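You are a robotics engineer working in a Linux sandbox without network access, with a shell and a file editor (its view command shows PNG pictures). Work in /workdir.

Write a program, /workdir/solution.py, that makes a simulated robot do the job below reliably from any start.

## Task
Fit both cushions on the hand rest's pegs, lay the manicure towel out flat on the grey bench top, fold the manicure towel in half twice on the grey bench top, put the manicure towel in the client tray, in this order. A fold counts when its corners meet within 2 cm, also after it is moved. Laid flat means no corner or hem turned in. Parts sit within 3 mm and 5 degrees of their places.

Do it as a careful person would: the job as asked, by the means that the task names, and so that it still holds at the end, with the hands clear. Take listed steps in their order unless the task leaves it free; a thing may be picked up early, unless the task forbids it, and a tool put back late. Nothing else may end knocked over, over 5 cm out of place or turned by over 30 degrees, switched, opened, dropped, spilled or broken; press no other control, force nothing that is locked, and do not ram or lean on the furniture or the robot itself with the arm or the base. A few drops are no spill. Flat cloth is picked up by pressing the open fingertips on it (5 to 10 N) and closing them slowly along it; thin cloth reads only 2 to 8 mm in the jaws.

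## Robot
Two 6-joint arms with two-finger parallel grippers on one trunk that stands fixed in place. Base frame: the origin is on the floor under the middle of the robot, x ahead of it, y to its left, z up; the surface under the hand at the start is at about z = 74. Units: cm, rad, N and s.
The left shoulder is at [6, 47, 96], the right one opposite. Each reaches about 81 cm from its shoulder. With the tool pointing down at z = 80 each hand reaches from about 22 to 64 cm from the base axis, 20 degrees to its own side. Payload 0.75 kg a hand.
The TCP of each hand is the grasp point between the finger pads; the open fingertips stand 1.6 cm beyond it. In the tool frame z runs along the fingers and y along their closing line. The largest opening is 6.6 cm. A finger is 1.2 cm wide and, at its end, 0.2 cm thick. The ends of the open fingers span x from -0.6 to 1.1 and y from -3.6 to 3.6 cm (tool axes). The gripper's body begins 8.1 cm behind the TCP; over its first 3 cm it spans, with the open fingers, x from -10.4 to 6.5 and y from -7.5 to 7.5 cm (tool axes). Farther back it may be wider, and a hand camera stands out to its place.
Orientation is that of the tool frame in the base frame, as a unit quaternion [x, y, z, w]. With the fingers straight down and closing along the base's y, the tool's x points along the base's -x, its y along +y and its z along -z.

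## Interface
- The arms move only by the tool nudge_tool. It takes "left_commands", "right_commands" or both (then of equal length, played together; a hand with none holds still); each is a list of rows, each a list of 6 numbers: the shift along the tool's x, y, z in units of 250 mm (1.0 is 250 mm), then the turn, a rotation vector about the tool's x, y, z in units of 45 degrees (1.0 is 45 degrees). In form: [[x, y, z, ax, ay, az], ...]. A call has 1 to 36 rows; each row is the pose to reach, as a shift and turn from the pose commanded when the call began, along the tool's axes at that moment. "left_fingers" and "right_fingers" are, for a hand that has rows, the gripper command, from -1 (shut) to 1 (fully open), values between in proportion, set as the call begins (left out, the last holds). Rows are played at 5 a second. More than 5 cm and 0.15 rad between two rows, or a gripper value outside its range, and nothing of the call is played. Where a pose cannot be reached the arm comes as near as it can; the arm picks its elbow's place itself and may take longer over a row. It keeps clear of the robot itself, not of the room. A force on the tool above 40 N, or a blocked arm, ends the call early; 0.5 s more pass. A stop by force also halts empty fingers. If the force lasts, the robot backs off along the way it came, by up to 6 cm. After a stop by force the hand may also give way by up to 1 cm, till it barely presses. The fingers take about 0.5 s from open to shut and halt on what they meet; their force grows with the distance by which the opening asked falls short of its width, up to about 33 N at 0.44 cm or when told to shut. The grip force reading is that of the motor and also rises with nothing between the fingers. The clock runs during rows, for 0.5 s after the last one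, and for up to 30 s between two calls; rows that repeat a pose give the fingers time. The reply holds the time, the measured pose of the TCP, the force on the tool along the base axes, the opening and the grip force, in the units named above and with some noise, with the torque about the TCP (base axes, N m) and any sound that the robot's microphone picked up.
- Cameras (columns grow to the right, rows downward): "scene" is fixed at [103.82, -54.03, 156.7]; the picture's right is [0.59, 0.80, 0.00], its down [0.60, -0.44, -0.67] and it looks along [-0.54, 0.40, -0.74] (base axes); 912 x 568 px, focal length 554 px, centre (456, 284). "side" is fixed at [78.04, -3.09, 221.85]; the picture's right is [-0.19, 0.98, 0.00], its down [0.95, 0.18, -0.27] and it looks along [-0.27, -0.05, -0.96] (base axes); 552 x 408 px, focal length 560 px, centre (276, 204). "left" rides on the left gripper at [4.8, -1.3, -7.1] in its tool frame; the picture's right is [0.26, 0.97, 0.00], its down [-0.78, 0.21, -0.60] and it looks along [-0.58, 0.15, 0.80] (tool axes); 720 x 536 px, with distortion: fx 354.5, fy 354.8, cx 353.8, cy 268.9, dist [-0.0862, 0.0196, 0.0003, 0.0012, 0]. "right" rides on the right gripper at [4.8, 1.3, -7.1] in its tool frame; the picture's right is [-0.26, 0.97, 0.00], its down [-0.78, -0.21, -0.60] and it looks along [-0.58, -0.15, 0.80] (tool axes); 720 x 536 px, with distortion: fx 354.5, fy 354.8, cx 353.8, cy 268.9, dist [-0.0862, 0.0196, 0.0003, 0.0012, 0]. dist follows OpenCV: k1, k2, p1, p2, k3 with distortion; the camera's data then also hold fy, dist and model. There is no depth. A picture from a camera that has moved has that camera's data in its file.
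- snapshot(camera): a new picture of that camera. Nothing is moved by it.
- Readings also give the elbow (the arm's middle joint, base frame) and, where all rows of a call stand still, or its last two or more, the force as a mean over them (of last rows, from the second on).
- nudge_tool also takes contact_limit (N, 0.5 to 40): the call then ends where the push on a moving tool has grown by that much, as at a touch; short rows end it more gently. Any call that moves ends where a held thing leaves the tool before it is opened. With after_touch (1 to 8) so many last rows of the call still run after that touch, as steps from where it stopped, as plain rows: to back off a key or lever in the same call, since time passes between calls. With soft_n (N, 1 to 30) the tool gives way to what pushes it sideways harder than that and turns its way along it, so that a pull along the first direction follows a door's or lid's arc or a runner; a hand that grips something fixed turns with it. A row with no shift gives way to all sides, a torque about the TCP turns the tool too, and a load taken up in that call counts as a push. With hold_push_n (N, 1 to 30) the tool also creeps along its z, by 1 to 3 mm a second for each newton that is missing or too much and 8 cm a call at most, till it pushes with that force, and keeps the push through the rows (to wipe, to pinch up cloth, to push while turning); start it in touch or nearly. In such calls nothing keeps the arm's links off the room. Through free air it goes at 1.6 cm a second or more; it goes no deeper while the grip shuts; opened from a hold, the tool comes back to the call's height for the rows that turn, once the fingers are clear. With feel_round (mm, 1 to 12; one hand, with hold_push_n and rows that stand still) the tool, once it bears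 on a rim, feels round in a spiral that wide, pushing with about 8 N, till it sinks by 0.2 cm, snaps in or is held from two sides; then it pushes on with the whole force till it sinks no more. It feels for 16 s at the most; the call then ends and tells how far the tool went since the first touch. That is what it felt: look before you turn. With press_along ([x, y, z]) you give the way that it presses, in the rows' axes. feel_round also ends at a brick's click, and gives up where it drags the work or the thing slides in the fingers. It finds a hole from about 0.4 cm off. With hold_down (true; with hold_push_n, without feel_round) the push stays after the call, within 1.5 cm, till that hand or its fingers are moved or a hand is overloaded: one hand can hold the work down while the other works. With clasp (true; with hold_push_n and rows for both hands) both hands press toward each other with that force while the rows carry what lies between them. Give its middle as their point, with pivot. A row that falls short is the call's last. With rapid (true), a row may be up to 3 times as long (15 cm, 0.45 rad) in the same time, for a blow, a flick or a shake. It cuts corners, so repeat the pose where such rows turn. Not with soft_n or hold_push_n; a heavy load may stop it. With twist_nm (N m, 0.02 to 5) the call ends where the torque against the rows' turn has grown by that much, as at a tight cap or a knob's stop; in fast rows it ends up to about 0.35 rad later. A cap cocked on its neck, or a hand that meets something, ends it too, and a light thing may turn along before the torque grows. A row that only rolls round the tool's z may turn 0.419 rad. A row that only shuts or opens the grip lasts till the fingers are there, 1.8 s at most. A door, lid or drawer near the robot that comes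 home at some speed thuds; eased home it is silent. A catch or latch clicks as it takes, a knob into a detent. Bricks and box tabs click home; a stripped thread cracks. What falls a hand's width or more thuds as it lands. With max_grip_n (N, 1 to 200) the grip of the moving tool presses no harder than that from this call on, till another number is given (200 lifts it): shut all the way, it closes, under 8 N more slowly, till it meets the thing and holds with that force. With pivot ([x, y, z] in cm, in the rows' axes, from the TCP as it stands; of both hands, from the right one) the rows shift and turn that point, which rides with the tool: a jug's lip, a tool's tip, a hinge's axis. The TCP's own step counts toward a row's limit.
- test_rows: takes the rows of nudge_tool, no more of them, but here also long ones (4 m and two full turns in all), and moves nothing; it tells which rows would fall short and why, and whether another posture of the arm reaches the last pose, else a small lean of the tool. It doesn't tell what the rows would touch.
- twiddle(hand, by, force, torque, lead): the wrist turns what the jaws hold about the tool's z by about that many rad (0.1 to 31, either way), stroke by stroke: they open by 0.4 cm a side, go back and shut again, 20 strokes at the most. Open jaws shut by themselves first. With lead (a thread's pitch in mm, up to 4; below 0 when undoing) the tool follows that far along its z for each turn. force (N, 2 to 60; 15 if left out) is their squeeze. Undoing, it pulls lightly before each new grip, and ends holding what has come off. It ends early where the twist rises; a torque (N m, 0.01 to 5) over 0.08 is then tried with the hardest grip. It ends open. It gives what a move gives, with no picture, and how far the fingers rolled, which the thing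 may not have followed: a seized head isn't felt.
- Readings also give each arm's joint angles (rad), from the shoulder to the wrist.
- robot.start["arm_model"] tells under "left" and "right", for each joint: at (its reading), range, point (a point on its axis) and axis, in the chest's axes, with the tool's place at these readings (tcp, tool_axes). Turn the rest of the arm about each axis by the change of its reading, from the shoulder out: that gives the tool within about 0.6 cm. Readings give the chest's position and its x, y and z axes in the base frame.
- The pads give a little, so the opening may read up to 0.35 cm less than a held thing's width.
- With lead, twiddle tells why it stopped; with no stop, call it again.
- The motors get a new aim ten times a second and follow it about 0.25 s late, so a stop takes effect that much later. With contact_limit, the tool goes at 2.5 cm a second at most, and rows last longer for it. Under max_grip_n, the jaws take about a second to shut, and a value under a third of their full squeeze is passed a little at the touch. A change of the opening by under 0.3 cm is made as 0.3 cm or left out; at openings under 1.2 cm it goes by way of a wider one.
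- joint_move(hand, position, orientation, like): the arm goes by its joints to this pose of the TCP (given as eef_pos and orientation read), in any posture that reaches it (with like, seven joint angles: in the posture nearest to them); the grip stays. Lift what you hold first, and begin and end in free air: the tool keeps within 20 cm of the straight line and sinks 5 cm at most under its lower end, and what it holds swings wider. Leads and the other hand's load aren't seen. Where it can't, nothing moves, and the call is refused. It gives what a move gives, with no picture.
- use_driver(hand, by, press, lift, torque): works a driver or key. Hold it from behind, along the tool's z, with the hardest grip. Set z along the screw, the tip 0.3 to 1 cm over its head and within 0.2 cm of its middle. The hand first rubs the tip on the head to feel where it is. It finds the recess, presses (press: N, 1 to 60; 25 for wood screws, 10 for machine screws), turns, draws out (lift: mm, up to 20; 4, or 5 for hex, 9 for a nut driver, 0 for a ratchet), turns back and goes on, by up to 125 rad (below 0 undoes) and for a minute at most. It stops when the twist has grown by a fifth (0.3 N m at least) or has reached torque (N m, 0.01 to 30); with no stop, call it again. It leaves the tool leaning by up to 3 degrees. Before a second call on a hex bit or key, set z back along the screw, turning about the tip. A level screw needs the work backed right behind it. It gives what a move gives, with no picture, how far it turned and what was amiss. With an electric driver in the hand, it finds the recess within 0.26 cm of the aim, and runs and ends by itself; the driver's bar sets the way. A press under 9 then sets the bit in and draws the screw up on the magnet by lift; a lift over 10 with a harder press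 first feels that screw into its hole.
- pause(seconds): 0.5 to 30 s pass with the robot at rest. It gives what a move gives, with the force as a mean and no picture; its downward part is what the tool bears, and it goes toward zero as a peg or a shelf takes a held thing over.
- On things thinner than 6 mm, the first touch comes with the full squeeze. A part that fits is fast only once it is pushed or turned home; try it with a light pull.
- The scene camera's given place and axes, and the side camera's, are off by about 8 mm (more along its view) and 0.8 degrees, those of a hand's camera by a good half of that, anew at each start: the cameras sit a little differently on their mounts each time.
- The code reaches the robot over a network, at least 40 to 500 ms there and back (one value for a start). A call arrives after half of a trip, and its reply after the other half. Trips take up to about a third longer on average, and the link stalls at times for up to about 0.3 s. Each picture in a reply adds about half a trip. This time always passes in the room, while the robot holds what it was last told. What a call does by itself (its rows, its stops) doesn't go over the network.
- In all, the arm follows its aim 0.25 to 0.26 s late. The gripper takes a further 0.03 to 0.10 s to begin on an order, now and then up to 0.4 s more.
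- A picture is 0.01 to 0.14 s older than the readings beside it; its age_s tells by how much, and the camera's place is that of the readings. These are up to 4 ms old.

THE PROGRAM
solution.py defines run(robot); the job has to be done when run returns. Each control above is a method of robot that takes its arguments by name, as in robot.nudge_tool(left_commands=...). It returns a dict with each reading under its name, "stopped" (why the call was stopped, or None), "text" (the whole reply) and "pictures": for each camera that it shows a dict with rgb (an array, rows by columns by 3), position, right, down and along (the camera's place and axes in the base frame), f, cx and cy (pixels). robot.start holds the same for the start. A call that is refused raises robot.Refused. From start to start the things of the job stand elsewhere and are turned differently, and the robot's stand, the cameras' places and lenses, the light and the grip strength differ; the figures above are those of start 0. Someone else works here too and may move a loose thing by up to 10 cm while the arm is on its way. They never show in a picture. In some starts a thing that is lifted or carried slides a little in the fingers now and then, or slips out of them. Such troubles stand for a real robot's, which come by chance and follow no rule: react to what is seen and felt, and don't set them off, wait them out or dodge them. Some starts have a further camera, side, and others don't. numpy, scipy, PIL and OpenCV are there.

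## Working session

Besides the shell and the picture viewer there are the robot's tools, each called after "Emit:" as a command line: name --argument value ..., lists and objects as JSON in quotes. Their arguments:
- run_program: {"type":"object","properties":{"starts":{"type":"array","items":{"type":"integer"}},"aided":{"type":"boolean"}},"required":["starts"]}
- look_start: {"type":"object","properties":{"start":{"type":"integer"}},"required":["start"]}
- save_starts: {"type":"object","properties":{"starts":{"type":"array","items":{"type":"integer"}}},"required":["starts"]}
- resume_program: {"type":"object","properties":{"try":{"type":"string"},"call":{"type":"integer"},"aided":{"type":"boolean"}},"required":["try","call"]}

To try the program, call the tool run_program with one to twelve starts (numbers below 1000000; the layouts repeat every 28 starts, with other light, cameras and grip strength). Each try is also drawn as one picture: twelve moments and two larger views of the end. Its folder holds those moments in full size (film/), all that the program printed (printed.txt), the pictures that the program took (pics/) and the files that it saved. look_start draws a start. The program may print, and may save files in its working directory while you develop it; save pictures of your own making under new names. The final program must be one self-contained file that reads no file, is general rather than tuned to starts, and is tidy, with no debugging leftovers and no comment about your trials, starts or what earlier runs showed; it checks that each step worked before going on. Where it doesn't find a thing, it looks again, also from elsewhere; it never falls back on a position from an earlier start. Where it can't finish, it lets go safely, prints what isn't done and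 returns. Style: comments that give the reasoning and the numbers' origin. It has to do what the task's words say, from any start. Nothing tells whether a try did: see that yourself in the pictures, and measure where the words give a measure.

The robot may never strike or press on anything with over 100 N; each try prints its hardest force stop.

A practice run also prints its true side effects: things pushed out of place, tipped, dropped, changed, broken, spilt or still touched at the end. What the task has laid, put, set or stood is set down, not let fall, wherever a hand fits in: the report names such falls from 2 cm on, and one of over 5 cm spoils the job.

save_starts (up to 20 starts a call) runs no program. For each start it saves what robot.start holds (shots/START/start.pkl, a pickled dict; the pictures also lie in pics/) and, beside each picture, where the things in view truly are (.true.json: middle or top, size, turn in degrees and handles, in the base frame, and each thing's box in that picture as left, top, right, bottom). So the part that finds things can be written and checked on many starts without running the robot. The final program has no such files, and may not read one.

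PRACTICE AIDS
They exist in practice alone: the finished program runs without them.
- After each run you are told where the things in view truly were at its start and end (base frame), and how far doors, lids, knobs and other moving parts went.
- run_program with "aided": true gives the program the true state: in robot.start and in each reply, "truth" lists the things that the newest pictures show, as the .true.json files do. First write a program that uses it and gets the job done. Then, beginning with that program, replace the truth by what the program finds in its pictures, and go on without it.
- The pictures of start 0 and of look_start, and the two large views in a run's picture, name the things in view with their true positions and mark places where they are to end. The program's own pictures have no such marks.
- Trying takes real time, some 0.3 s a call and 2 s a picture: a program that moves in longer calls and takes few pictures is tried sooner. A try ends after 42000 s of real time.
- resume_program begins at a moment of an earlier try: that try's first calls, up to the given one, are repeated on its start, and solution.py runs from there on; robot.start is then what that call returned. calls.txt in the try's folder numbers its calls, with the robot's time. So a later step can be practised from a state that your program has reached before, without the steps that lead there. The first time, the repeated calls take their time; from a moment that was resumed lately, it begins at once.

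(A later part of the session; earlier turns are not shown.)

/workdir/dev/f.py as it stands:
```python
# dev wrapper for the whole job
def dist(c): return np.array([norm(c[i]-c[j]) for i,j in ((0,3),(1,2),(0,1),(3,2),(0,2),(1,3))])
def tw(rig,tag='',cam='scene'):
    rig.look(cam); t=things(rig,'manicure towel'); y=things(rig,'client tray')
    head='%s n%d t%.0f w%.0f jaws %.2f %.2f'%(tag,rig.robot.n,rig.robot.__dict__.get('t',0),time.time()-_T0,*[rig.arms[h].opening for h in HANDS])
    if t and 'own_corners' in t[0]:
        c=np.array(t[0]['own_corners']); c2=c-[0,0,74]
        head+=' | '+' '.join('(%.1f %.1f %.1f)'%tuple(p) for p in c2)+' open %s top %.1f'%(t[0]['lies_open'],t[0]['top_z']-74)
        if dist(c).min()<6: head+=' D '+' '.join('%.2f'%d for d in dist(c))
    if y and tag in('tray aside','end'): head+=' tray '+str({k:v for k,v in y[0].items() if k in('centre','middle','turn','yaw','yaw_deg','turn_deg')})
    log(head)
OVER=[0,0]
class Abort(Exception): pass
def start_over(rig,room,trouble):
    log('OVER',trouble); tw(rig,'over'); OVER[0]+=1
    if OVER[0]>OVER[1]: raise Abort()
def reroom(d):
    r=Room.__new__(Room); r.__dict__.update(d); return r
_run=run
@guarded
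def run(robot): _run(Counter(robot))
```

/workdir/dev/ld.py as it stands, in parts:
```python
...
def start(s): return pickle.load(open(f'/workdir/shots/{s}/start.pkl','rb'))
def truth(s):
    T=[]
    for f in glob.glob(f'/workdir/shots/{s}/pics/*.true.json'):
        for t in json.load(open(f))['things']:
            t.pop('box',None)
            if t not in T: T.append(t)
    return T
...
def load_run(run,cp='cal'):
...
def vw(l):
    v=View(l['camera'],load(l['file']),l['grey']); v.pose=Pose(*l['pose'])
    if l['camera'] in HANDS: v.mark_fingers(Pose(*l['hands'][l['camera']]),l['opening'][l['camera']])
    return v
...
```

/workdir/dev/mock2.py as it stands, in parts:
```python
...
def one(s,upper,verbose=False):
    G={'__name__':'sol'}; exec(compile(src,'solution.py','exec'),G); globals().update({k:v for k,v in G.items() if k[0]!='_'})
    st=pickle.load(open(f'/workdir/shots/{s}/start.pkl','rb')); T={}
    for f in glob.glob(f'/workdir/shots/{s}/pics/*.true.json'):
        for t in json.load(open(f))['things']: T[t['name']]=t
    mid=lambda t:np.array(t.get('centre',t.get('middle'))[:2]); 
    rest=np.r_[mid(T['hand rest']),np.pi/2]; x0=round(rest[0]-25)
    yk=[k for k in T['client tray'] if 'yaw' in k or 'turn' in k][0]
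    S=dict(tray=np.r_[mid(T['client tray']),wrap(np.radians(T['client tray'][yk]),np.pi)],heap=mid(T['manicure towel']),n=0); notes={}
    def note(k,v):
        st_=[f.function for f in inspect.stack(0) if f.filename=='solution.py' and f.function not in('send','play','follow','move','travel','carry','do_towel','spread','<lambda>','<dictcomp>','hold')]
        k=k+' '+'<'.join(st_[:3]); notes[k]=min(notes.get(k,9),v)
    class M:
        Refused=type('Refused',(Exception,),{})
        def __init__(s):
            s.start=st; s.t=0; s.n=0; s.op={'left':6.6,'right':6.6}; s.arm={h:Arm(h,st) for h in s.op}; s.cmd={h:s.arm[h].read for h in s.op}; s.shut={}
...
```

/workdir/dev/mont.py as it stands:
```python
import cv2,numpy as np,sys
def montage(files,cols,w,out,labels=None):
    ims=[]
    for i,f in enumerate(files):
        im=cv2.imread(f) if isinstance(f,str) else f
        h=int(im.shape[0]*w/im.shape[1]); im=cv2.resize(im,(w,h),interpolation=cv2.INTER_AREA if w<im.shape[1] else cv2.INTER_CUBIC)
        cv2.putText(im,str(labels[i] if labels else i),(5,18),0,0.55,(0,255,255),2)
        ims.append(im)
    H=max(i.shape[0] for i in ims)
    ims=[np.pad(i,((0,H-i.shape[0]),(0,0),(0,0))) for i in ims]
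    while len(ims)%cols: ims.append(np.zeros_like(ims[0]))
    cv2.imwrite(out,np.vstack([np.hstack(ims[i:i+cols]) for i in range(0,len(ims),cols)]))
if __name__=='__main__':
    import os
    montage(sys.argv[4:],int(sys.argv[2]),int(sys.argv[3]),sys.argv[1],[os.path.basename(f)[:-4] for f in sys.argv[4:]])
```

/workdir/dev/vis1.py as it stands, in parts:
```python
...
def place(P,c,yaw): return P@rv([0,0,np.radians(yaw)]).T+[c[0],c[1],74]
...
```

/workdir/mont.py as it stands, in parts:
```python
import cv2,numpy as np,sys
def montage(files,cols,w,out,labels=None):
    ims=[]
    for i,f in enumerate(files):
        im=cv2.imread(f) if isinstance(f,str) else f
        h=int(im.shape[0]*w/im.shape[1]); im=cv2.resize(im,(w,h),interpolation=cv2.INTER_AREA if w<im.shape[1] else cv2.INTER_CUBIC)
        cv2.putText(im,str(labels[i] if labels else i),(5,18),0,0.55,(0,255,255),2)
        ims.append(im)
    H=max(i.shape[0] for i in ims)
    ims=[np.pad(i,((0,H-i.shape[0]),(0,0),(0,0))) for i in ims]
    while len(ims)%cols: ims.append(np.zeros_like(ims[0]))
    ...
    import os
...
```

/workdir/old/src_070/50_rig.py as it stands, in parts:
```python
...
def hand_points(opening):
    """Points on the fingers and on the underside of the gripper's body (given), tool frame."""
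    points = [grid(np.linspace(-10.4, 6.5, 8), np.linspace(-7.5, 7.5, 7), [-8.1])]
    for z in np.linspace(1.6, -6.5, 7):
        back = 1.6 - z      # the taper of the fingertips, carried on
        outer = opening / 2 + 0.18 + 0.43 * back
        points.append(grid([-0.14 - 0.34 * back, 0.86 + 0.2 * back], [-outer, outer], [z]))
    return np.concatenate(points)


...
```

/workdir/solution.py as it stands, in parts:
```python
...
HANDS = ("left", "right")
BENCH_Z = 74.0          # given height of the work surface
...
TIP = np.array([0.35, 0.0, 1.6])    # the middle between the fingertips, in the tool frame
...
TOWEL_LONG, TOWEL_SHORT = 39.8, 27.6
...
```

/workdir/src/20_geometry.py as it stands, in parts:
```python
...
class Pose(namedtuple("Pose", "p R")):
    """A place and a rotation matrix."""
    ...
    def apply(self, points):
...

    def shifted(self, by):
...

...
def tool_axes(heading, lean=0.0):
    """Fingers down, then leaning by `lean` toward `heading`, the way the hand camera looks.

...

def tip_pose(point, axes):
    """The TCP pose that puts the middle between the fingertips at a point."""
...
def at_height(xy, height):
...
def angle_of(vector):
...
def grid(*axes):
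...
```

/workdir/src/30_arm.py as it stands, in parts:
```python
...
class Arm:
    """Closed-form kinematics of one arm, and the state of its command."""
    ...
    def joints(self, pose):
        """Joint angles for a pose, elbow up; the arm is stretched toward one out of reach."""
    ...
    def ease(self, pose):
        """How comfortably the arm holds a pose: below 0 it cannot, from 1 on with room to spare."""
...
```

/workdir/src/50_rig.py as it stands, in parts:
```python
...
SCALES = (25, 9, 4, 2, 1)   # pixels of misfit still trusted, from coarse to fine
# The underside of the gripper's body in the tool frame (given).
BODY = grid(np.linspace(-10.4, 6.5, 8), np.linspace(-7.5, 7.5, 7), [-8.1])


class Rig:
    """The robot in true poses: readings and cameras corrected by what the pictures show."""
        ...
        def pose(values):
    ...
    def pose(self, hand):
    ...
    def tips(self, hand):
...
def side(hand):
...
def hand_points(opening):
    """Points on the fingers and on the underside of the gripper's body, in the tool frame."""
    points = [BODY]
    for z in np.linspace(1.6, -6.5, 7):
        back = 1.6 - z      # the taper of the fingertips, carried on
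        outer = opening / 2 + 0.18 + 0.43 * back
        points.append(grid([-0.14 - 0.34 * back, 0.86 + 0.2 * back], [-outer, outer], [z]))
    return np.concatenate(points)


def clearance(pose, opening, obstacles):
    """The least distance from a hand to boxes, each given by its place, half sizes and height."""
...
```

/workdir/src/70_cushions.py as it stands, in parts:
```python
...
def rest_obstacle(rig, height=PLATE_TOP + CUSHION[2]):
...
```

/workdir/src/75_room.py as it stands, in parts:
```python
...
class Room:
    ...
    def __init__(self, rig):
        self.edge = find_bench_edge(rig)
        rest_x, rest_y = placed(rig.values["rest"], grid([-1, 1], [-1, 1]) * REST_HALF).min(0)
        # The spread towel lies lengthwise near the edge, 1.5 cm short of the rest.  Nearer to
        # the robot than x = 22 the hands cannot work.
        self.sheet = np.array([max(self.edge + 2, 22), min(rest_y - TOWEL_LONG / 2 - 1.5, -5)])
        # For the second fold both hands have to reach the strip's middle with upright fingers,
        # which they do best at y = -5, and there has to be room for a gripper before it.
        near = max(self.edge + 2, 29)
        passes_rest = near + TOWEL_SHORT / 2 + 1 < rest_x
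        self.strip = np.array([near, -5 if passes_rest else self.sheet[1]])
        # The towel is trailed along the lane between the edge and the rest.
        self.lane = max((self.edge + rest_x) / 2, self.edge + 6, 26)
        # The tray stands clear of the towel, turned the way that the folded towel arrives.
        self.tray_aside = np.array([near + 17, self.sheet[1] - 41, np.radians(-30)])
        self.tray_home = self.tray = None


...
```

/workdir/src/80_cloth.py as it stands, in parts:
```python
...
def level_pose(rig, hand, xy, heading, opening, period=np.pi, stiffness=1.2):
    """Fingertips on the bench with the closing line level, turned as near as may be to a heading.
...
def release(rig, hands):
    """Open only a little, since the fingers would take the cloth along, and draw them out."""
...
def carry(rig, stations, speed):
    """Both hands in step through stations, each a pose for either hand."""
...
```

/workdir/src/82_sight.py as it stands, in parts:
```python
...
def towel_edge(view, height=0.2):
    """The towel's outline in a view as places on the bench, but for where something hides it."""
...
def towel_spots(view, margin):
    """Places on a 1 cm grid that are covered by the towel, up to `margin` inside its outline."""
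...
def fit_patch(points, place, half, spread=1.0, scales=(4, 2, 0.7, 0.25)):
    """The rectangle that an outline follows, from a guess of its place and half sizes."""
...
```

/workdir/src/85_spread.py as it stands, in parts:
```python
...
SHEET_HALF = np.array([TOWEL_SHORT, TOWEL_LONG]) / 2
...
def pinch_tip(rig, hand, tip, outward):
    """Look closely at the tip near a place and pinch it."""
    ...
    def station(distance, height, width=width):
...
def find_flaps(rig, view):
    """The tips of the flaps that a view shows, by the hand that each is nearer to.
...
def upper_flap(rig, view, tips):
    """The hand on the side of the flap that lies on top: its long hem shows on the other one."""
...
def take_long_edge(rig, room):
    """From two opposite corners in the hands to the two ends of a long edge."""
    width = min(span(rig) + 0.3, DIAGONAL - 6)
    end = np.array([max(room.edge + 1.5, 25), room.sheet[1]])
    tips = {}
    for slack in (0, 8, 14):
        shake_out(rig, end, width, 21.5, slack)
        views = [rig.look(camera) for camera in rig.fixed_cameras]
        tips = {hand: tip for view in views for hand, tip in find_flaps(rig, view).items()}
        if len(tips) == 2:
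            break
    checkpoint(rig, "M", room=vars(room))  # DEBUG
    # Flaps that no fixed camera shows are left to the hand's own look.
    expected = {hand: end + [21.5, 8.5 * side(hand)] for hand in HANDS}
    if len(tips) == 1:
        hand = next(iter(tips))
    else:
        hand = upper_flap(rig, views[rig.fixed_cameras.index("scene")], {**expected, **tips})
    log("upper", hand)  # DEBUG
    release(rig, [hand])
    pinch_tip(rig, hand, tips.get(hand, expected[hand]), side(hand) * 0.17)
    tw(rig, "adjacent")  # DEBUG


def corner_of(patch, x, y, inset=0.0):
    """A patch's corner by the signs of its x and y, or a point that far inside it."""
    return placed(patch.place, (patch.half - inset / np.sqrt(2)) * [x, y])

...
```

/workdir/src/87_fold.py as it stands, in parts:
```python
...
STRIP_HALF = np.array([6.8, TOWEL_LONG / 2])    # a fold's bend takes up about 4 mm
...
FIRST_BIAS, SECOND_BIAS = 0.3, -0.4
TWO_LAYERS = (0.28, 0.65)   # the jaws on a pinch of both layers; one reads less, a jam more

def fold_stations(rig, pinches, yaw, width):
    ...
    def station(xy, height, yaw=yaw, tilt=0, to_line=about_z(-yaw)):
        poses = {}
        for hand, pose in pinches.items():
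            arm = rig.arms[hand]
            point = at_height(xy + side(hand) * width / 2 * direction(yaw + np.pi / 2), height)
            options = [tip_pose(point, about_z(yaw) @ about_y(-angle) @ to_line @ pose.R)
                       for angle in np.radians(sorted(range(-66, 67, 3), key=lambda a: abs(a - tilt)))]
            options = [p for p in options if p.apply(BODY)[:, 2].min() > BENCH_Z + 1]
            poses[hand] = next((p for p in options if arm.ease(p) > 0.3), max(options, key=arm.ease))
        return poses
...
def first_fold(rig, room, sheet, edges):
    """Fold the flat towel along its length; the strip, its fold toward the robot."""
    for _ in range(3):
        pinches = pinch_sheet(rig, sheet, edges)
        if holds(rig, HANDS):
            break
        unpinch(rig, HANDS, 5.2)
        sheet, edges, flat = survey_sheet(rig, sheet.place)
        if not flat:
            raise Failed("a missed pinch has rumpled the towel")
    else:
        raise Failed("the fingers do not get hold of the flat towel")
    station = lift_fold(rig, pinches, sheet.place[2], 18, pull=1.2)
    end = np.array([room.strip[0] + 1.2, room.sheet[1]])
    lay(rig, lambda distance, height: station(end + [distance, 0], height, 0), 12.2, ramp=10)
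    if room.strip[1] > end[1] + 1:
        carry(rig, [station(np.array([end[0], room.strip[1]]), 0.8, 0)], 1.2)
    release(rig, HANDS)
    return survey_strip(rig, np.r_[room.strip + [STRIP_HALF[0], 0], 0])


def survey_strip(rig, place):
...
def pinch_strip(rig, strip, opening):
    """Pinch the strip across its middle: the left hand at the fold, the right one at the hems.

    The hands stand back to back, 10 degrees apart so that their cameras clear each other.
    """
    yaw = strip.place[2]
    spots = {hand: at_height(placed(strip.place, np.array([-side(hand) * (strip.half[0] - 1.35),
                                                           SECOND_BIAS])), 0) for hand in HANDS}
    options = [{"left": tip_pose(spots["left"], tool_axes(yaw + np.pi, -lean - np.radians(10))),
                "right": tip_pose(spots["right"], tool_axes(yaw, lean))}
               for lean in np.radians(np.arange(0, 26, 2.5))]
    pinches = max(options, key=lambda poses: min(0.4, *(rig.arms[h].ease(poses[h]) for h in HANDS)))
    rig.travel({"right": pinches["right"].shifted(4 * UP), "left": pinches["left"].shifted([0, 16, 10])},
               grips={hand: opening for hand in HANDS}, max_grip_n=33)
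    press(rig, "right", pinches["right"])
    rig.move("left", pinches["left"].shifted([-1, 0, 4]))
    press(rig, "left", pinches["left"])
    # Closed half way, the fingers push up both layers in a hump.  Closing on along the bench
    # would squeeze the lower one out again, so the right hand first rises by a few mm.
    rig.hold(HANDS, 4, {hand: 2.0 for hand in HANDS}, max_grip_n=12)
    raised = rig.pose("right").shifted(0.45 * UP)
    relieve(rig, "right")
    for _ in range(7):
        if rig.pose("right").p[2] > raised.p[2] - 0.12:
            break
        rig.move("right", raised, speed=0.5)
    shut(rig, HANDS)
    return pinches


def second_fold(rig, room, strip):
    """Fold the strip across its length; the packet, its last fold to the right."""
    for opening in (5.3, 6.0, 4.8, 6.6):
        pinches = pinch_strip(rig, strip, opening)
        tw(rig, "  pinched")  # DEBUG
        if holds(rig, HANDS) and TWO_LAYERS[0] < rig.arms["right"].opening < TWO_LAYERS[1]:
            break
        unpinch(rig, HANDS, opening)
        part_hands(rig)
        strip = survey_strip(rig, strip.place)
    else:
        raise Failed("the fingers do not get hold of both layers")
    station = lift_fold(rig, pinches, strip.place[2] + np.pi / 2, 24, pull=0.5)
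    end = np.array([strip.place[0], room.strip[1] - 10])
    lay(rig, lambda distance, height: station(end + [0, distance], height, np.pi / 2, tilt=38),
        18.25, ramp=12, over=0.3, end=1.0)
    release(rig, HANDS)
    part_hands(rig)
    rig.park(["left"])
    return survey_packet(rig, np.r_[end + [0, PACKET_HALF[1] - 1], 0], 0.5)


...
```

```bash
cd /workdir; sed -i "s/^    yk=\[k for k/    T.setdefault('client tray',dict(centre=[x0+20,rest[1]-34.5-33],yaw=20))\n    yk=[k for k/" dev/mock2.py; python3 dev/mock2.py 5 4l 14 7l 1l 6l 2>&1 | grep -v "rest left .*pinch_sheet\|hands.*\(pinch_strip\|lift_fold\)" | tail -80; cd dev; python3 -c "
from ld import *
st=start(0); a=Arm('left',st); print(a.limits, a.upper,a.fore,a.hand)
for x in (30,32.4,35,37.4):
  for y in (-5,-2,0,3):
    print(x,y,[round(a.ease(tip_pose(at_height((x,y),0),tool_axes(np.pi,-np.radians(l)))),2) for l in (10,12.5,15,17.5,20)], a.joints(tip_pose(at_height((x,y),0),tool_axes(np.pi,-np.radians(15)))))
"
```

```text
5 right x0 29 yb -10 ok sim 517 calls 249 cpu 1
     0.02 ease right shake_out<lay_sheet
     0.53 hands lay<second_fold
     1.34 bench left lay<second_fold
     -0.04 ease left lay<second_fold
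     -0.04 ease left release<second_fold
     1.49 bench left release<second_fold
Starting over with the towel: the towel is out of reach
4 left x0 29 yb -20 FAILED Failed('the towel is out of reach') level_pose<pinch<pinch_tip<take_long_edge sim 242 calls 106 cpu 1
14 right x0 14 yb -5 ok sim 444 calls 215 cpu 1
     0.77 hands lay<second_fold
7 left x0 19 yb -10 ok sim 478 calls 229 cpu 1
     0.31 hands lay<second_fold
1 left x0 24 yb -15 ok sim 495 calls 239 cpu 1
     0.77 hands lay<second_fold
6 left x0 29 yb -5 ok sim 500 calls 246 cpu 1
     0.51 hands lay<second_fold
     1.34 bench left lay<second_fold
     -0.04 ease left lay<second_fold
     -0.04 ease left release<second_fold
     1.49 bench left release<second_fold
[[-3.05  3.05]
 [-1.82  1.22]
 [ 0.03  3.11]
 [-3.05  3.05]
 [-1.83  2.2 ]
 [-3.05  3.05]] 30.588288608550826 29.998338287311846 19.97164239615761
30 -5 [np.float64(0.42), np.float64(0.46), np.float64(0.5), np.float64(0.53), np.float64(0.55)] [-1.24  0.97  1.06  0.29  1.04  1.77]
30 -2 [np.float64(0.93), np.float64(0.96), np.float64(0.99), np.float64(1.01), np.float64(1.02)] [-1.22  0.87  1.26  0.31  0.94  1.75]
30 0 [np.float64(1.22), np.float64(1.25), np.float64(1.27), np.float64(1.29), np.float64(1.3)] [-1.2   0.82  1.37  0.32  0.88  1.74]
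30 3 [np.float64(1.6), np.float64(1.63), np.float64(1.65), np.float64(1.66), np.float64(1.67)] [-1.18  0.74  1.53  0.34  0.8   1.73]
32.4 -5 [np.float64(0.22), np.float64(0.28), np.float64(0.33), np.float64(0.37), np.float64(0.4)] [-1.2   1.01  0.99  0.28  1.07  1.82]
32.4 -2 [np.float64(0.77), np.float64(0.81), np.float64(0.85), np.float64(0.88), np.float64(0.9)] [-1.17  0.9   1.2   0.3   0.96  1.81]
32.4 0 [np.float64(1.07), np.float64(1.11), np.float64(1.14), np.float64(1.16), np.float64(1.18)] [-1.16  0.84  1.32  0.31  0.9   1.8 ]
32.4 3 [np.float64(1.46), np.float64(1.5), np.float64(1.53), np.float64(1.55), np.float64(1.56)] [-1.14  0.77  1.48  0.33  0.81  1.79]
35 -5 [np.float64(-0.04), np.float64(0.04), np.float64(0.11), np.float64(0.17), np.float64(0.21)] [-1.15  1.05  0.9   0.27  1.1   1.88]
35 -2 [np.float64(0.56), np.float64(0.62), np.float64(0.67), np.float64(0.71), np.float64(0.74)] [-1.13  0.94  1.12  0.29  0.98  1.86]
35 0 [np.float64(0.88), np.float64(0.93), np.float64(0.97), np.float64(1.0), np.float64(1.03)] [-1.11  0.88  1.25  0.3   0.92  1.86]
35 3 [np.float64(1.29), np.float64(1.33), np.float64(1.37), np.float64(1.4), np.float64(1.42)] [-1.09  0.8   1.41  0.32  0.83  1.85]
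37.4 -5 [np.float64(-0.36), np.float64(-0.24), np.float64(-0.15), np.float64(-0.07), np.float64(-0.01)] [-1.12  1.1   0.79  0.26  1.14  1.93]
37.4 -2 [np.float64(0.33), np.float64(0.4), np.float64(0.47), np.float64(0.52), np.float64(0.56)] [-1.09  0.98  1.04  0.27  1.01  1.92]
37.4 0 [np.float64(0.67), np.float64(0.74), np.float64(0.79), np.float64(0.83), np.float64(0.87)] [-1.07  0.91  1.18  0.28  0.95  1.91]
37.4 3 [np.float64(1.1), np.float64(1.16), np.float64(1.2), np.float64(1.24), np.float64(1.27)] [-1.05  0.83  1.35  0.3   0.85  1.91]
```

```bash
cd /workdir/dev; cat > q2.py <<'E'
from ld import *
st=start(4)
class R: pass
rig=R(); rig.arms={h:Arm(h,st) for h in HANDS}
for x0,yb in ((29,-20),(29,-15),(29,-10),(34,-10),(24,-15)):
    rig.values={'rest':np.array([x0+25,yb+34.5,np.pi/2])}; yc=min(yb+25.5-21.4,-5); print('layout',x0,yb,yc)
    for dx in (1.5,-2,-5):
        row=[]
        for dy in (0,3,6,9,12):
            xy=np.array([x0+dx+18.5,yc+dy+8])
            try:
                p=level_pose(rig,'left',xy,.17,4); row.append('h%4.0f l%3.0f e%.1f c%4.1f'%(np.degrees(angle_of(p.R[:,1]))-90,np.degrees(np.arccos(-p.R[2,2])),rig.arms['left'].ease(p),clearance(p,4,[rest_obstacle(rig)])))
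            except Failed: row.append('-'*21)
        print('  ',dx,' | '.join(row))
E
python3 q2.py
```

```text
layout 29 -20 -15.899999999999999
   1.5 h -40 l 50 e0.0 c 3.9 | h -35 l 45 e0.3 c 2.2 | h -30 l 40 e0.5 c 1.5 | h -15 l 35 e0.6 c 1.6 | h  -0 l 35 e0.6 c 1.4
   -2 h -40 l 45 e0.3 c 6.2 | h -35 l 40 e0.5 c 4.6 | h -20 l 35 e0.6 c 4.3 | h  -5 l 30 e0.6 c 4.6 | h   5 l 20 e0.6 c 3.5
   -5 h -40 l 40 e0.5 c 8.3 | h -25 l 40 e0.6 c 7.5 | h -10 l 35 e0.6 c 6.7 | h  -0 l 20 e0.6 c 4.4 | h  10 l 10 e0.6 c 2.8
layout 29 -15 -10.899999999999999
   1.5 h -35 l 40 e0.5 c 4.6 | h -20 l 40 e0.6 c 3.5 | h  -5 l 35 e0.6 c 3.3 | h   5 l 25 e0.6 c 2.2 | h  10 l 15 e0.7 c 1.7
   -2 h -25 l 35 e0.6 c 7.2 | h -10 l 30 e0.6 c 5.5 | h   5 l 25 e0.6 c 4.5 | h  10 l 10 e0.6 c 2.4 | h  10 l  0 e0.6 c 1.1
   -5 h -20 l 30 e0.6 c 8.9 | h  -5 l 25 e0.6 c 6.2 | h  10 l 15 e0.6 c 4.0 | h  10 l  0 e0.6 c 1.1 | h  10 l  0 e1.0 c 1.1
layout 29 -10 -5.899999999999999
   1.5 h -15 l 30 e0.6 c 6.1 | h  -0 l 25 e0.6 c 4.0 | h  10 l 20 e0.7 c 2.7 | h  10 l 10 e0.8 c 1.0 | h  10 l 10 e1.1 c 1.0
   -2 h  -0 l 30 e0.6 c 7.7 | h  10 l 15 e0.6 c 3.8 | h  10 l  5 e0.7 c 1.8 | h  10 l  0 e0.8 c 1.1 | h  10 l  0 e1.2 c 1.1
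   -5 h   5 l 20 e0.6 c 7.1 | h  10 l  5 e0.6 c 2.4 | h  10 l  0 e0.9 c 1.1 | h  10 l  0 e1.2 c 1.1 | h  10 l  0 e1.5 c 1.1
layout 34 -10 -5.899999999999999
   1.5 h -25 l 40 e0.5 c 5.5 | h -15 l 40 e0.6 c 4.1 | h  -5 l 30 e0.6 c 2.9 | h  10 l 30 e0.6 c 2.7 | h  10 l 15 e0.6 c 1.7
   -2 h -15 l 35 e0.6 c 7.7 | h  -5 l 30 e0.6 c 5.5 | h  10 l 25 e0.6 c 4.8 | h  10 l 10 e0.6 c 2.4 | h  10 l  5 e0.7 c 1.7
   -5 h  -5 l 35 e0.6 c 9.4 | h   5 l 25 e0.6 c 6.3 | h  10 l 10 e0.6 c 2.9 | h  10 l  0 e0.6 c 1.1 | h  10 l  0 e0.9 c 1.1
layout 24 -15 -10.899999999999999
   1.5 h -20 l 35 e0.6 c 5.9 | h -10 l 25 e0.6 c 3.6 | h   5 l 20 e0.6 c 2.5 | h  10 l 10 e0.7 c 1.0 | h  10 l 10 e1.1 c 1.0
   -2 h -10 l 35 e0.6 c 8.0 | h  -0 l 20 e0.6 c 4.5 | h  10 l  5 e0.6 c 1.8 | h  10 l  0 e0.8 c 1.1 | h  10 l  0 e1.2 c 1.1
   -5 h  -5 l 25 e0.6 c 8.2 | h  10 l 15 e0.6 c 4.3 | h  10 l  0 e0.7 c 1.1 | h  10 l  0 e1.1 c 1.1 | h  10 l  0 e1.5 c 1.1
```

```bash
cd /workdir; python3 - <<'E'
p='src/75_room.py'; s=open(p).read()
s=s.replace('''        # For the second fold both hands have to reach the strip's middle with upright fingers,
        # which they do best at y = -5, and there has to be room for a gripper before it.
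        near = max(self.edge + 2, 29)
        passes_rest = near + TOWEL_SHORT / 2 + 1 < rest_x
        self.strip = np.array([near, -5 if passes_rest else self.sheet[1]])
''','''        # For the second fold a gripper has to fit in before the strip, and the left hand has to
        # reach its middle with upright fingers: at x = 30 that is to y = -5, at 40 to y = 1.
        near = max(self.edge + 2, 29)
        passes_rest = near + TOWEL_SHORT / 2 + 1 < rest_x
        self.strip = np.array([near, -5 + 0.6 * (near - 30) if passes_rest else self.sheet[1]])
''')
open(p,'w').write(s)
p='src/87_fold.py'; s=open(p).read()
s=s.replace('''    if room.strip[1] > end[1] + 1:
        carry(rig, [station(np.array([end[0], room.strip[1]]), 0.8, 0)], 1.2)
    release(rig, HANDS)
    return survey_strip(rig, np.r_[room.strip + [STRIP_HALF[0], 0], 0])
''','''    if room.strip[1] > end[1] + 2:
        end[1] = room.strip[1]
        carry(rig, [station(end, 0.8, 0)], 1.2)
    release(rig, HANDS)
    return survey_strip(rig, np.r_[end + [STRIP_HALF[0] - 1, 0], 0])
''')
s=s.replace("end = np.array([strip.place[0], room.strip[1] - 10])","end = strip.place[:2] - [0, 10]").replace("def second_fold(rig, room, strip):","def second_fold(rig, strip):")
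open(p,'w').write(s)
p='src/90_run.py'; s=open(p).read()
s=s.replace("second_fold(rig, room, strip)","second_fold(rig, strip)")
open(p,'w').write(s)
p='src/85_spread.py'; s=open(p).read()
s=s.replace('''    log("upper", hand)  # DEBUG
    release(rig, [hand])
    pinch_tip(rig, hand, tips.get(hand, expected[hand]), side(hand) * 0.17)
''','''    log("upper", hand)  # DEBUG
    tip = tips.get(hand, expected[hand])
    if hand == "left":  # its flap is hard to reach: draw it up to 4 cm short of the rest
        closer = np.array([max(room.edge, 25) - end[0], 9])
        carry(rig, [{h: rig.pose(h).shifted(np.r_[closer, 0.3]) for h in HANDS}], 1.5)
        tip = tip + closer
    release(rig, [hand])
    pinch_tip(rig, hand, tip, side(hand) * 0.17)
''')
open(p,'w').write(s)
E
python3 dev/mock2.py 0l 5 4l 14l 7l 1l 6l 2>&1 | grep -v "rest left .*pinch_sheet\|hands.*\(pinch_strip\|lift_fold\)" | tail -50
cd dev; cat > q3.py <<'E'
from ld import *
log=print
rig,L=load_run('/workdir/runs/021_start5',sorted(glob.glob('/workdir/runs/021_start5/cp_*.pkl'))[0].split('cp_')[1][:-4])
l=L[0]; v=vw(l); rig.tips=lambda h: Pose(*l['hands'][h]).apply(TIP)
t0=time.time(); tips=find_flaps(rig,v); print(tips, upper_flap(rig,v,tips),time.time()-t0)
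v=vw(L[-2]); print(fit_patch(towel_edge(v),np.array([44,-5,0.]),SHEET_HALF)); print(len(towel_spots(v,4)))
for s in (0,4,6,13):
    r=Rig(type('R',(),dict(start=start(s)))); 
    for v in r.first_views: 
        sp=towel_spots(v,4); print(s,v.camera,len(sp),sp.mean(0) if len(sp) else '',[t['centre'] for t in truth(s) if 'towel' in t['name']][0])
E
python3 q3.py
```

```text
     0.01 ease right bear<press<pinch_strip
     0.60 bench left press<pinch_strip<second_fold
     0.42 bench left bear<press<pinch_strip
     0.70 bench left pinch_strip<second_fold
     0.70 bench left shut<pinch_strip<second_fold
     0.53 hands lay<second_fold
     1.28 bench left lay<second_fold
     -0.39 ease left lay<second_fold
     -0.39 ease left release<second_fold
     1.40 bench left release<second_fold
5 right x0 29 yb -10 ok sim 517 calls 249 cpu 1
     0.02 ease right shake_out<lay_sheet
     -0.00 ease left bear<press<pinch_strip
     0.32 hands lay<second_fold
     1.34 bench left lay<second_fold
     -0.26 ease left lay<second_fold
     -0.26 ease left release<second_fold
     1.49 bench left release<second_fold
4 left x0 29 yb -20 ok sim 506 calls 241 cpu 2
     -0.08 ease left bear<press<pinch_sheet
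     0.04 ease left shut<pinch_sheet<first_fold
     0.60 hands lay<second_fold
14 left x0 14 yb -5 ok sim 447 calls 216 cpu 1
     0.69 hands lay<second_fold
7 left x0 19 yb -10 ok sim 488 calls 235 cpu 1
     0.44 rest left settle<press<pinch
     0.52 rest left press<pinch<pinch_tip
     0.46 bench left press<pinch<pinch_tip
     0.31 bench left bear<press<pinch
     0.68 rest left bear<press<pinch
     0.59 bench left shut<pinch<pinch_tip
     0.59 bench left bear<relieve<pinch
     0.77 hands lay<second_fold
     1.34 bench left lay<second_fold
     -0.13 ease left lay<second_fold
     -0.13 ease left release<second_fold
     1.49 bench left release<second_fold
1 left x0 24 yb -15 ok sim 498 calls 240 cpu 1
     0.02 rest left press<pinch<pinch_tip
     -0.42 rest left bear<press<pinch
     -0.13 rest left shut<pinch<pinch_tip
     -0.13 rest left bear<relieve<pinch
     0.69 rest left rise<shake_out<lay_sheet
     0.68 hands lay<second_fold
6 left x0 29 yb -5 ok sim 501 calls 247 cpu 1
     0.69 hands lay<second_fold
     1.34 bench left lay<second_fold
     -0.04 ease left lay<second_fold
     -0.04 ease left release<second_fold
     1.49 bench left release<second_fold
{'left': array([54.39,  5.99]), 'right': array([ 54.66, -10.91])} right 0.14795708656311035
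Patch(place=array([44.55, -5.84,  0.01]), half=array([13.59, 18.99]), flaw=np.float64(0.9556161080693109))
639
0 scene 68 [ 46.29 -11.28] [46.2, -9.8, 76.1]
0 right 41 [44.27 -8.41] [46.2, -9.8, 76.1]
0 left 8 [ 43.75 -10.25] [46.2, -9.8, 76.1]
0 side 63 [ 47.9 -12.4] [46.2, -9.8, 76.1]
4 scene 85 [ 42.05 -18.44] [41.4, -17.4, 76.0]
4 right 76 [ 43.16 -17.47] [41.4, -17.4, 76.0]
4 left 18 [ 40.78 -19.5 ] [41.4, -17.4, 76.0]
4 side 63 [ 43.98 -18.87] [41.4, -17.4, 76.0]
6 scene 75 [ 52.31 -10.48] [53.3, -9.3, 76.0]
6 right 95 [53.98 -7.07] [53.3, -9.3, 76.0]
6 left 1 [48. -7.] [53.3, -9.3, 76.0]
6 side 88 [ 53.26 -12.75] [53.3, -9.3, 76.0]
13 scene 103 [ 54.39 -12.45] [51.5, -9.2, 75.9]
13 right 51 [ 55.76 -11.45] [51.5, -9.2, 75.9]
13 left 2 [ 43.5 -11.5] [51.5, -9.2, 75.9]
13 side 113 [52.07 -9.98] [51.5, -9.2, 75.9]
```

```bash
cd /workdir/dev; cat > q4.py <<'E'
from ld import *
st=start(4); A={h:Arm(h,st) for h in HANDS}
for near in (29,31,33,35,36):
    print('near',near)
    for y in (-7,-5,-4,-3,-2,-1):
        print('  y',y,' '.join('%5.2f/%5.2f'%(A['left'].ease(tip_pose(at_height((near+1.5,y),0),tool_axes(np.pi,-np.radians(10+l)))),A['right'].ease(tip_pose(at_height((near+12.4,y),0),tool_axes(0,np.radians(l))))) for l in (0,5,10,15,20)))
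E
python3 q4.py
```

```text
near 29
  y -7 -0.06/ 0.83  0.06/ 1.04  0.13/ 1.20  0.17/ 1.33  0.16/ 1.42
  y -5  0.38/ 0.55  0.47/ 0.77  0.52/ 0.95  0.54/ 1.09  0.52/ 1.19
  y -4  0.57/ 0.40  0.65/ 0.63  0.69/ 0.82  0.70/ 0.96  0.68/ 1.07
  y -3  0.74/ 0.23  0.81/ 0.48  0.85/ 0.67  0.86/ 0.82  0.83/ 0.94
  y -2  0.90/ 0.04  0.97/ 0.31  1.00/ 0.52  1.00/ 0.68  0.97/ 0.80
  y -1  1.05/-0.18  1.11/ 0.12  1.14/ 0.35  1.14/ 0.52  1.11/ 0.65
near 31
  y -7 -0.27/ 0.59 -0.11/ 0.81 -0.01/ 1.00  0.04/ 1.15  0.06/ 1.26
  y -5  0.21/ 0.28  0.33/ 0.53  0.40/ 0.74  0.43/ 0.90  0.43/ 1.02
  y -4  0.41/ 0.10  0.51/ 0.38  0.58/ 0.60  0.60/ 0.76  0.59/ 0.89
  y -3  0.59/-0.10  0.68/ 0.21  0.74/ 0.44  0.76/ 0.62  0.75/ 0.75
  y -2  0.76/-0.33  0.84/ 0.01  0.89/ 0.27  0.91/ 0.46  0.89/ 0.61
  y -1  0.92/-0.62  0.99/-0.21  1.04/ 0.08  1.05/ 0.30  1.03/ 0.45
near 33
  y -7 -0.54/ 0.30 -0.33/ 0.56 -0.19/ 0.78 -0.11/ 0.95 -0.07/ 1.07
  y -5  0.02/-0.06  0.16/ 0.26  0.25/ 0.50  0.31/ 0.69  0.32/ 0.83
  y -4  0.23/-0.27  0.36/ 0.08  0.44/ 0.34  0.48/ 0.54  0.49/ 0.69
  y -3  0.43/-0.53  0.54/-0.12  0.61/ 0.17  0.65/ 0.38  0.65/ 0.55
  y -2  0.60/-0.89  0.71/-0.36  0.77/-0.03  0.80/ 0.21  0.80/ 0.39
  y -1  0.77/-1.55  0.86/-0.66  0.92/-0.25  0.95/ 0.02  0.94/ 0.22
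near 35
  y -7 -0.96/-0.05 -0.61/ 0.27 -0.41/ 0.53 -0.29/ 0.72 -0.23/ 0.87
  y -5 -0.22/-0.50 -0.04/-0.08  0.08/ 0.22  0.16/ 0.44  0.19/ 0.61
  y -4  0.02/-0.83  0.18/-0.30  0.28/ 0.04  0.35/ 0.28  0.37/ 0.47
  y -3  0.23/-1.55  0.37/-0.57  0.46/-0.17  0.52/ 0.11  0.53/ 0.31
  y -2  0.42/-1.55  0.55/-0.95  0.63/-0.41  0.68/-0.09  0.69/ 0.14
  y -1  0.59/-1.55  0.71/-1.56  0.79/-0.72  0.83/-0.31  0.83/-0.05
near 36
  y -7 -1.40/-0.27 -0.80/ 0.11 -0.55/ 0.39 -0.40/ 0.60 -0.32/ 0.76
  y -5 -0.37/-0.83 -0.16/-0.29 -0.01/ 0.05  0.08/ 0.31  0.12/ 0.49
  y -4 -0.10/-1.55  0.07/-0.55  0.19/-0.14  0.27/ 0.14  0.30/ 0.34
  y -3  0.12/-1.55  0.28/-0.90  0.38/-0.37  0.45/-0.05  0.47/ 0.18
  y -2  0.32/-1.55  0.46/-1.56  0.55/-0.66  0.61/-0.27  0.63/-0.01
  y -1  0.50/-1.55  0.63/-1.55  0.71/-1.11  0.76/-0.53  0.77/-0.22
```

```bash
cd /workdir; python3 - <<'E'
p='src/75_room.py'; s=open(p).read()
s=s.replace('''        # For the second fold a gripper has to fit in before the strip, and the left hand has to
        # reach its middle with upright fingers: at x = 30 that is to y = -5, at 40 to y = 1.
        near = max(self.edge + 2, 29)
''','''        # For the second fold a gripper has to fit in before the strip, and both hands have to
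        # reach its middle with nearly upright fingers, which they do only round y = -4.
        near = max(self.edge + 1, 29)
''').replace("-5 + 0.6 * (near - 30) if passes_rest","-4 if passes_rest").replace("[near + 17, self.sheet[1] - 41","[near + 18, self.sheet[1] - 41")
open(p,'w').write(s)
p='src/87_fold.py'; s=open(p).read()
s=s.replace("np.arange(0, 26, 2.5)","np.arange(0, 16, 2.5)")
s=s.replace('''            options = [p for p in options if p.apply(BODY)[:, 2].min() > BENCH_Z + 1]
''','''            options = [p for p in options if p.apply(RAIL)[:, 2].min() > BENCH_Z + 1]
''')
s=s.replace('''TWO_LAYERS = (0.28''','''RAIL = grid([-3, 3], [-7.5, 7.5], [-8.1])  # the widest part of a gripper, which carries its fingers
TWO_LAYERS = (0.28''')
s=s.replace("if room.strip[1] > end[1] + 2:","if room.strip[1] > end[1] + 0.5:")
open(p,'w').write(s)
p='src/85_spread.py'; s=open(p).read()
s=s.replace("# its flap is hard to reach: draw it up to 4 cm short of the rest","# its flap is hard to reach: draw it up to 5 cm short of the rest").replace("- end[0], 9])","- end[0], 8])")
open(p,'w').write(s)
p='src/50_rig.py'; s=open(p).read()
s=s.replace('''# The underside of the gripper's body in the tool frame (given).
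BODY = grid(np.linspace(-10.4, 6.5, 8), np.linspace(-7.5, 7.5, 7), [-8.1])
''','').replace("points = [BODY]","points = [grid(np.linspace(-10.4, 6.5, 8), np.linspace(-7.5, 7.5, 7), [-8.1])]").replace('''"""Points on the fingers and on the underside of the gripper's body, in the tool frame."""''','''"""Points on the fingers and on the underside of the gripper's body (given), tool frame."""''')
open(p,'w').write(s)
E
python3 dev/mock2.py 0l 5 4l 14l 7l 1l 2>&1 | grep -v "rest left .*pinch_sheet\|hands.*\(pinch_strip\|lift_fold\)" | tail -50; ./b.sh dev/h.py dev/f.py
```

```text
0 left x0 34 yb -10 ok sim 465 calls 225 cpu 2
     -0.02 ease left shake_out<lay_sheet
     -0.01 ease right bear<press<pinch_strip
     0.37 hands lay<second_fold
     0.03 bench left lay<second_fold
     0.03 bench left release<second_fold
5 right x0 29 yb -10 ok sim 520 calls 250 cpu 2
     0.02 ease right shake_out<lay_sheet
     0.95 hands lay<second_fold
4 left x0 29 yb -20 ok sim 507 calls 241 cpu 2
     -0.08 ease left bear<press<pinch_sheet
     0.04 ease left shut<pinch_sheet<first_fold
     0.94 hands lay<second_fold
14 left x0 14 yb -5 ok sim 447 calls 216 cpu 1
     0.69 hands lay<second_fold
7 left x0 19 yb -10 ok sim 497 calls 240 cpu 2
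     0.50 rest left settle<press<pinch
     0.57 rest left press<pinch<pinch_tip
     0.66 rest left bear<press<pinch
     0.22 hands lay<second_fold
     0.03 bench left lay<second_fold
     0.03 bench left release<second_fold
1 left x0 24 yb -15 ok sim 499 calls 236 cpu 2
```

Emit:
run_program --starts '[0,4,10]' --aided true

```text
start 0: the program ran to its end; ended at 473 s after 281 calls; force stops 0; side effects: tw towel is still touched; picture: runs/071_start0/film.png
truly, at the start (base frame, cm): cushion middle [41.9, 29.2, 75.8], turned 138.0 degrees; cushion middle [49.0, 9.1, 75.8], turned -28.0 degrees; manicure towel middle [46.2, -9.8, 76.1], its own corners [[46.4, -2.0, 74.1], [36.1, -8.7, 74.1], [50.8, -13.9, 74.4], [48.3, -3.2, 77.5]], 23% lying open; grey bench top top [63.0, -10.0, 74.0], turned -90.0 degrees; tray top [50.3, -44.0, 74.4], turned -98.0 degrees; hand rest middle [59.0, 24.5, 77.1], turned -90.0 degrees; client tray middle [50.3, -44.0, 75.1], turned -98.0 degrees
truly, at the end (base frame, cm): cushion middle [59.4, 28.9, 80.8], turned 90.0 degrees; cushion middle [59.4, 19.9, 80.8], turned -90.0 degrees; manicure towel middle [44.2, 27.3, 75.2], its own corners [[45.8, 39.1, 74.6], [45.7, 11.0, 76.2], [44.7, 9.5, 75.2], [44.7, 27.4, 74.8]], 30% lying open; grey bench top top [63.0, -10.0, 74.0], turned -90.0 degrees; tray top [51.9, -46.6, 74.4], turned -119.0 degrees; hand rest middle [59.4, 24.4, 77.1], turned -90.0 degrees; client tray middle [51.9, -46.6, 75.1], turned -119.0 degrees
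Starting over with the towel: the towel does not trail from a corner
EXC Abort()

start 4: the program ran to its end; ended at 504 s after 279 calls; force stops 0; side effects: none; picture: runs/071_start4/film.png
truly, at the start (base frame, cm): cushion middle [39.2, 32.7, 75.8], turned -143.0 degrees; cushion middle [41.7, 12.3, 75.8], turned -164.0 degrees; manicure towel middle [41.4, -17.4, 76.0], its own corners [[40.7, -9.9, 74.1], [31.1, -18.6, 75.7], [49.8, -22.1, 74.1], [42.2, -10.0, 77.0]], 24% lying open; grey bench top top [58.0, -20.0, 74.0], turned -90.0 degrees; tray top [48.9, -59.7, 74.4], turned -74.0 degrees; hand rest middle [54.0, 14.5, 77.1], turned -90.0 degrees
truly, at the end (base frame, cm): cushion middle [54.1, 9.9, 80.8], turned 90.0 degrees; cushion middle [54.2, 18.9, 80.8], turned 90.0 degrees; manicure towel middle [37.4, -20.1, 74.4], its own corners [[33.5, 1.8, 75.7], [35.9, -30.3, 76.0], [54.6, -36.1, 74.1], [36.9, -21.6, 74.6]], 48% lying open; grey bench top top [58.0, -20.0, 74.0], turned -90.0 degrees; tray top [47.9, -55.5, 74.4], turned -118.0 degrees; hand rest middle [54.1, 14.4, 77.1], turned -90.0 degrees; client tray middle [47.9, -55.5, 75.1], turned -118.0 degrees
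Starting over with the towel: the towel has not opened out
EXC Abort()

start 10: the program ran to its end; ended at 623 s after 399 calls; force stops 0; side effects: none; picture: runs/071_start10/film.png
truly, at the start (base frame, cm): cushion middle [33.8, 27.3, 75.8], turned -94.0 degrees; cushion middle [39.4, 15.3, 75.8], turned 106.0 degrees; manicure towel middle [40.9, -7.5, 75.9], its own corners [[38.9, -1.0, 74.2], [31.4, -12.8, 75.7], [49.2, -8.7, 74.1], [38.9, -0.5, 75.6]], 25% lying open; grey bench top top [53.0, -5.0, 74.0], turned -90.0 degrees; tray top [51.6, -31.2, 74.4], turned -94.0 degrees; hand rest middle [49.0, 29.5, 77.1], turned -90.0 degrees
truly, at the end (base frame, cm): cushion middle [49.2, 34.0, 80.8], turned 90.0 degrees; cushion middle [49.1, 24.9, 80.8], turned 91.0 degrees; manicure towel middle [37.9, -6.7, 74.3], its own corners [[22.6, 10.8, 74.1], [26.2, -26.2, 74.1], [51.9, -25.8, 74.1], [49.3, 13.5, 74.2]], 93% lying open; grey bench top top [53.0, -5.0, 74.0], turned -90.0 degrees; tray top [48.0, -44.8, 74.4], turned -119.0 degrees; hand rest middle [49.1, 29.4, 77.1], turned -90.0 degrees; client tray middle [48.0, -44.8, 75.1], turned -119.0 degrees
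   [223] STOP stopped in row 4 (right hand): the held thing left the tool; the commanded pose is now the measured one
   [259] left hand out of reach, approached as far as the arm can
   [292] STOP stopped in row 3 (right hand): the held thing left the tool; the commanded pose is now the measured one
   [327] left hand out of reach, approached as far as the arm can
   [357] STOP stopped in row 4 (right hand): the held thing left the tool; the commanded pose is now the measured one
Starting over with the towel: a corner or hem stays turned in
EXC Abort()
```

```bash
cd /workdir; cut -c1-210 runs/071_start0/log.txt | sed -n '/checkpoint cush/,$p' | grep -v "^  press\|^  shut"; ./crop.sh 071_start0 7 24 80
```

```text
== checkpoint cush call 99
heap left [45. -3.]
hang n116 t163 w398 jaws 0.32 6.59 | (44.7 -11.1 42.8) (42.4 -12.6 27.1) (47.6 -18.1 23.8) (50.9 -10.2 40.6) open 0.12 top 53.3
trailed n119 t171 w454 jaws 0.29 6.59 | (40.8 40.5 0.6) (41.7 26.0 0.1) (47.5 10.6 0.1) (56.6 25.5 0.2) open 0.36 top 6.2
tray [ 50.7  -43.79   3.01] 100 [0.03 0.05]
  route 2.2233067655158307 (array([  0., -11.]), np.float64(2.3813991809816186)) [ 1.8  -2.55 -0.4 ]
  spotted [ 51.   -46.     2.93]
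  wall 0.26
  slid [-0.22  0.33 -0.14] [0.37 0.3  1.12] 0.26
tray [ 52.33 -46.37   2.65] 94 [0.   0.01]
tray aside n133 t192 w609 jaws 0.29 6.56 | (40.6 40.5 0.4) (41.7 26.1 0.1) (47.5 10.8 0.1) (56.6 25.6 0.2) open 0.36 top 5.9 tray {'centre': [51.9, -46.6, 75.1], 'yaw': -119.0}
trail 0 [47.58 11.29] 28.2
 tip left [47.75 11.39] -104
hang n151 t228 w804 jaws 0.77 6.56 | (44.8 -14.1 5.8) (38.1 -11.0 32.0) (45.4 -15.9 50.4) (49.1 -12.7 11.2) open 0.1 top 50.5
trailed n154 t235 w879 jaws 0.29 6.56 | (48.1 1.4 0.1) (46.2 20.7 0.1) (48.9 36.7 0.1) (42.2 13.2 0.1) open 0.36 top 4.2
trail 1 [49.32  1.69] 37.6
 tip left [49.71  1.21] -64
hang n173 t269 w1106 jaws 0.26 6.56 | (44.3 -13.3 51.4) (46.1 -19.5 13.2) (40.1 -7.6 4.3) (48.0 -8.1 27.6) open 0.11 top 51.5
trailed n176 t276 w1176 jaws 0.26 6.56 | (47.9 37.7 0.7) (37.2 5.4 2.4) (39.5 -0.5 0.1) (47.4 21.9 0.4) open 0.38 top 3.3
trail 2 [39.61 -0.37] 39.7
 tip left [40.32 -0.52] -84
hang n197 t313 w1430 jaws 0.22 6.56 | (45.9 -9.6 4.5) (47.2 -17.6 27.8) (45.7 -13.6 51.8) (47.9 -15.2 13.6) open 0.1 top 51.8
trailed n200 t321 w1501 jaws 0.22 6.56 | (49.7 1.0 0.3) (40.3 20.1 4.2) (48.5 37.6 0.1) (29.5 8.7 -0.2) open 0.41 top 4.2
trail 3 [49.98  1.19] 38.1
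 tip left [50.06  1.47] -69
hang n218 t354 w1709 jaws 0.26 6.56 | (46.3 -14.1 50.5) (45.5 -16.5 12.9) (43.4 -6.6 4.8) (51.0 -11.6 29.2) open 0.1 top 51.1
trailed n221 t361 w1768 jaws 0.26 6.56 | (48.1 37.8 0.1) (38.5 6.1 0.3) (44.7 2.8 0.1) (43.6 18.8 2.0) open 0.35 top 3.9
trail 4 [45.16  2.86] 36.1
 tip left [45.13  3.37] -92
hang n241 t398 w1964 jaws 0.22 6.56 | (47.7 -12.8 6.6) (50.2 -14.3 34.8) (50.8 -17.6 45.5) (44.0 -7.5 9.7) open 0.11 top 49.4
trailed n244 t405 w1996 jaws 0.22 6.56 | (50.0 6.3 0.3) (45.8 23.9 0.1) (49.0 32.7 0.1) (35.7 7.7 0.5) open 0.37 top 3.4
trail 5 [47.5   2.84] 36.4
 tip left [48.54  1.49] -62
hang n263 t439 w2160 jaws 0.29 6.56 | (48.0 -13.2 48.4) (41.4 -12.4 13.1) (44.2 -9.0 10.0) (44.8 -17.9 36.8) open 0.1 top 50.8 D 12.92 5.39 35.92 28.25 38.82 24.57
trailed n266 t446 w2211 jaws 0.26 6.56 | (46.1 39.5 1.1) (46.7 10.8 1.4) (45.2 9.4 0.1) (44.5 27.9 1.2) open 0.31 top 4.7 D 11.71 2.43 28.71 18.55 30.13 17.24
trail 6 [45.64  9.45] 29.4
 tip left [45.42  9.99] -103
OVER the towel does not trail from a corner
over n281 t473 w2346 jaws 0.26 6.56 | (45.8 39.1 0.6) (45.7 11.0 2.2) (44.6 9.5 1.2) (44.7 27.4 0.8) open 0.3 top 4.7 D 11.75 2.11 28.15 17.90 29.63 16.49
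Traceback (most recent call last):
  File "solution.py", line 2052, in do_towel
    sheet, edges = spread(rig, room)
                   ~~~~~~^^^^^^^^^^^
  File "solution.py", line 1814, in spread
    take_diagonal(rig, room)
    ~~~~~~~~~~~~~^^^^^^^^^^^
  File "solution.py", line 1713, in take_diagonal
    raise Failed("the towel does not trail from a corner")
<run_path>.Failed: the towel does not trail from a corner

During handling of the above exception, another exception occurred:

Traceback (most recent call last):
  File "solution.py", line 2147, in g
    try: f(robot)
         ~^^^^^^^
  File "solution.py", line 2183, in run
    def run(robot): _run(Counter(robot))
                    ~~~~^^^^^^^^^^^^^^^^
  File "solution.py", line 2088, in run
    packet = do_towel(rig, room)
  File "solution.py", line 2061, in do_towel
    start_over(rig, room, trouble)  # DEBUG
    ~~~~~~~~~~^^^^^^^^^^^^^^^^^^^^
  File "solution.py", line 2178, in start_over
    if OVER[0]>OVER[1]: raise Abort()
                        ^^^^^^^^^^^^^
<run_path>.Abort
```

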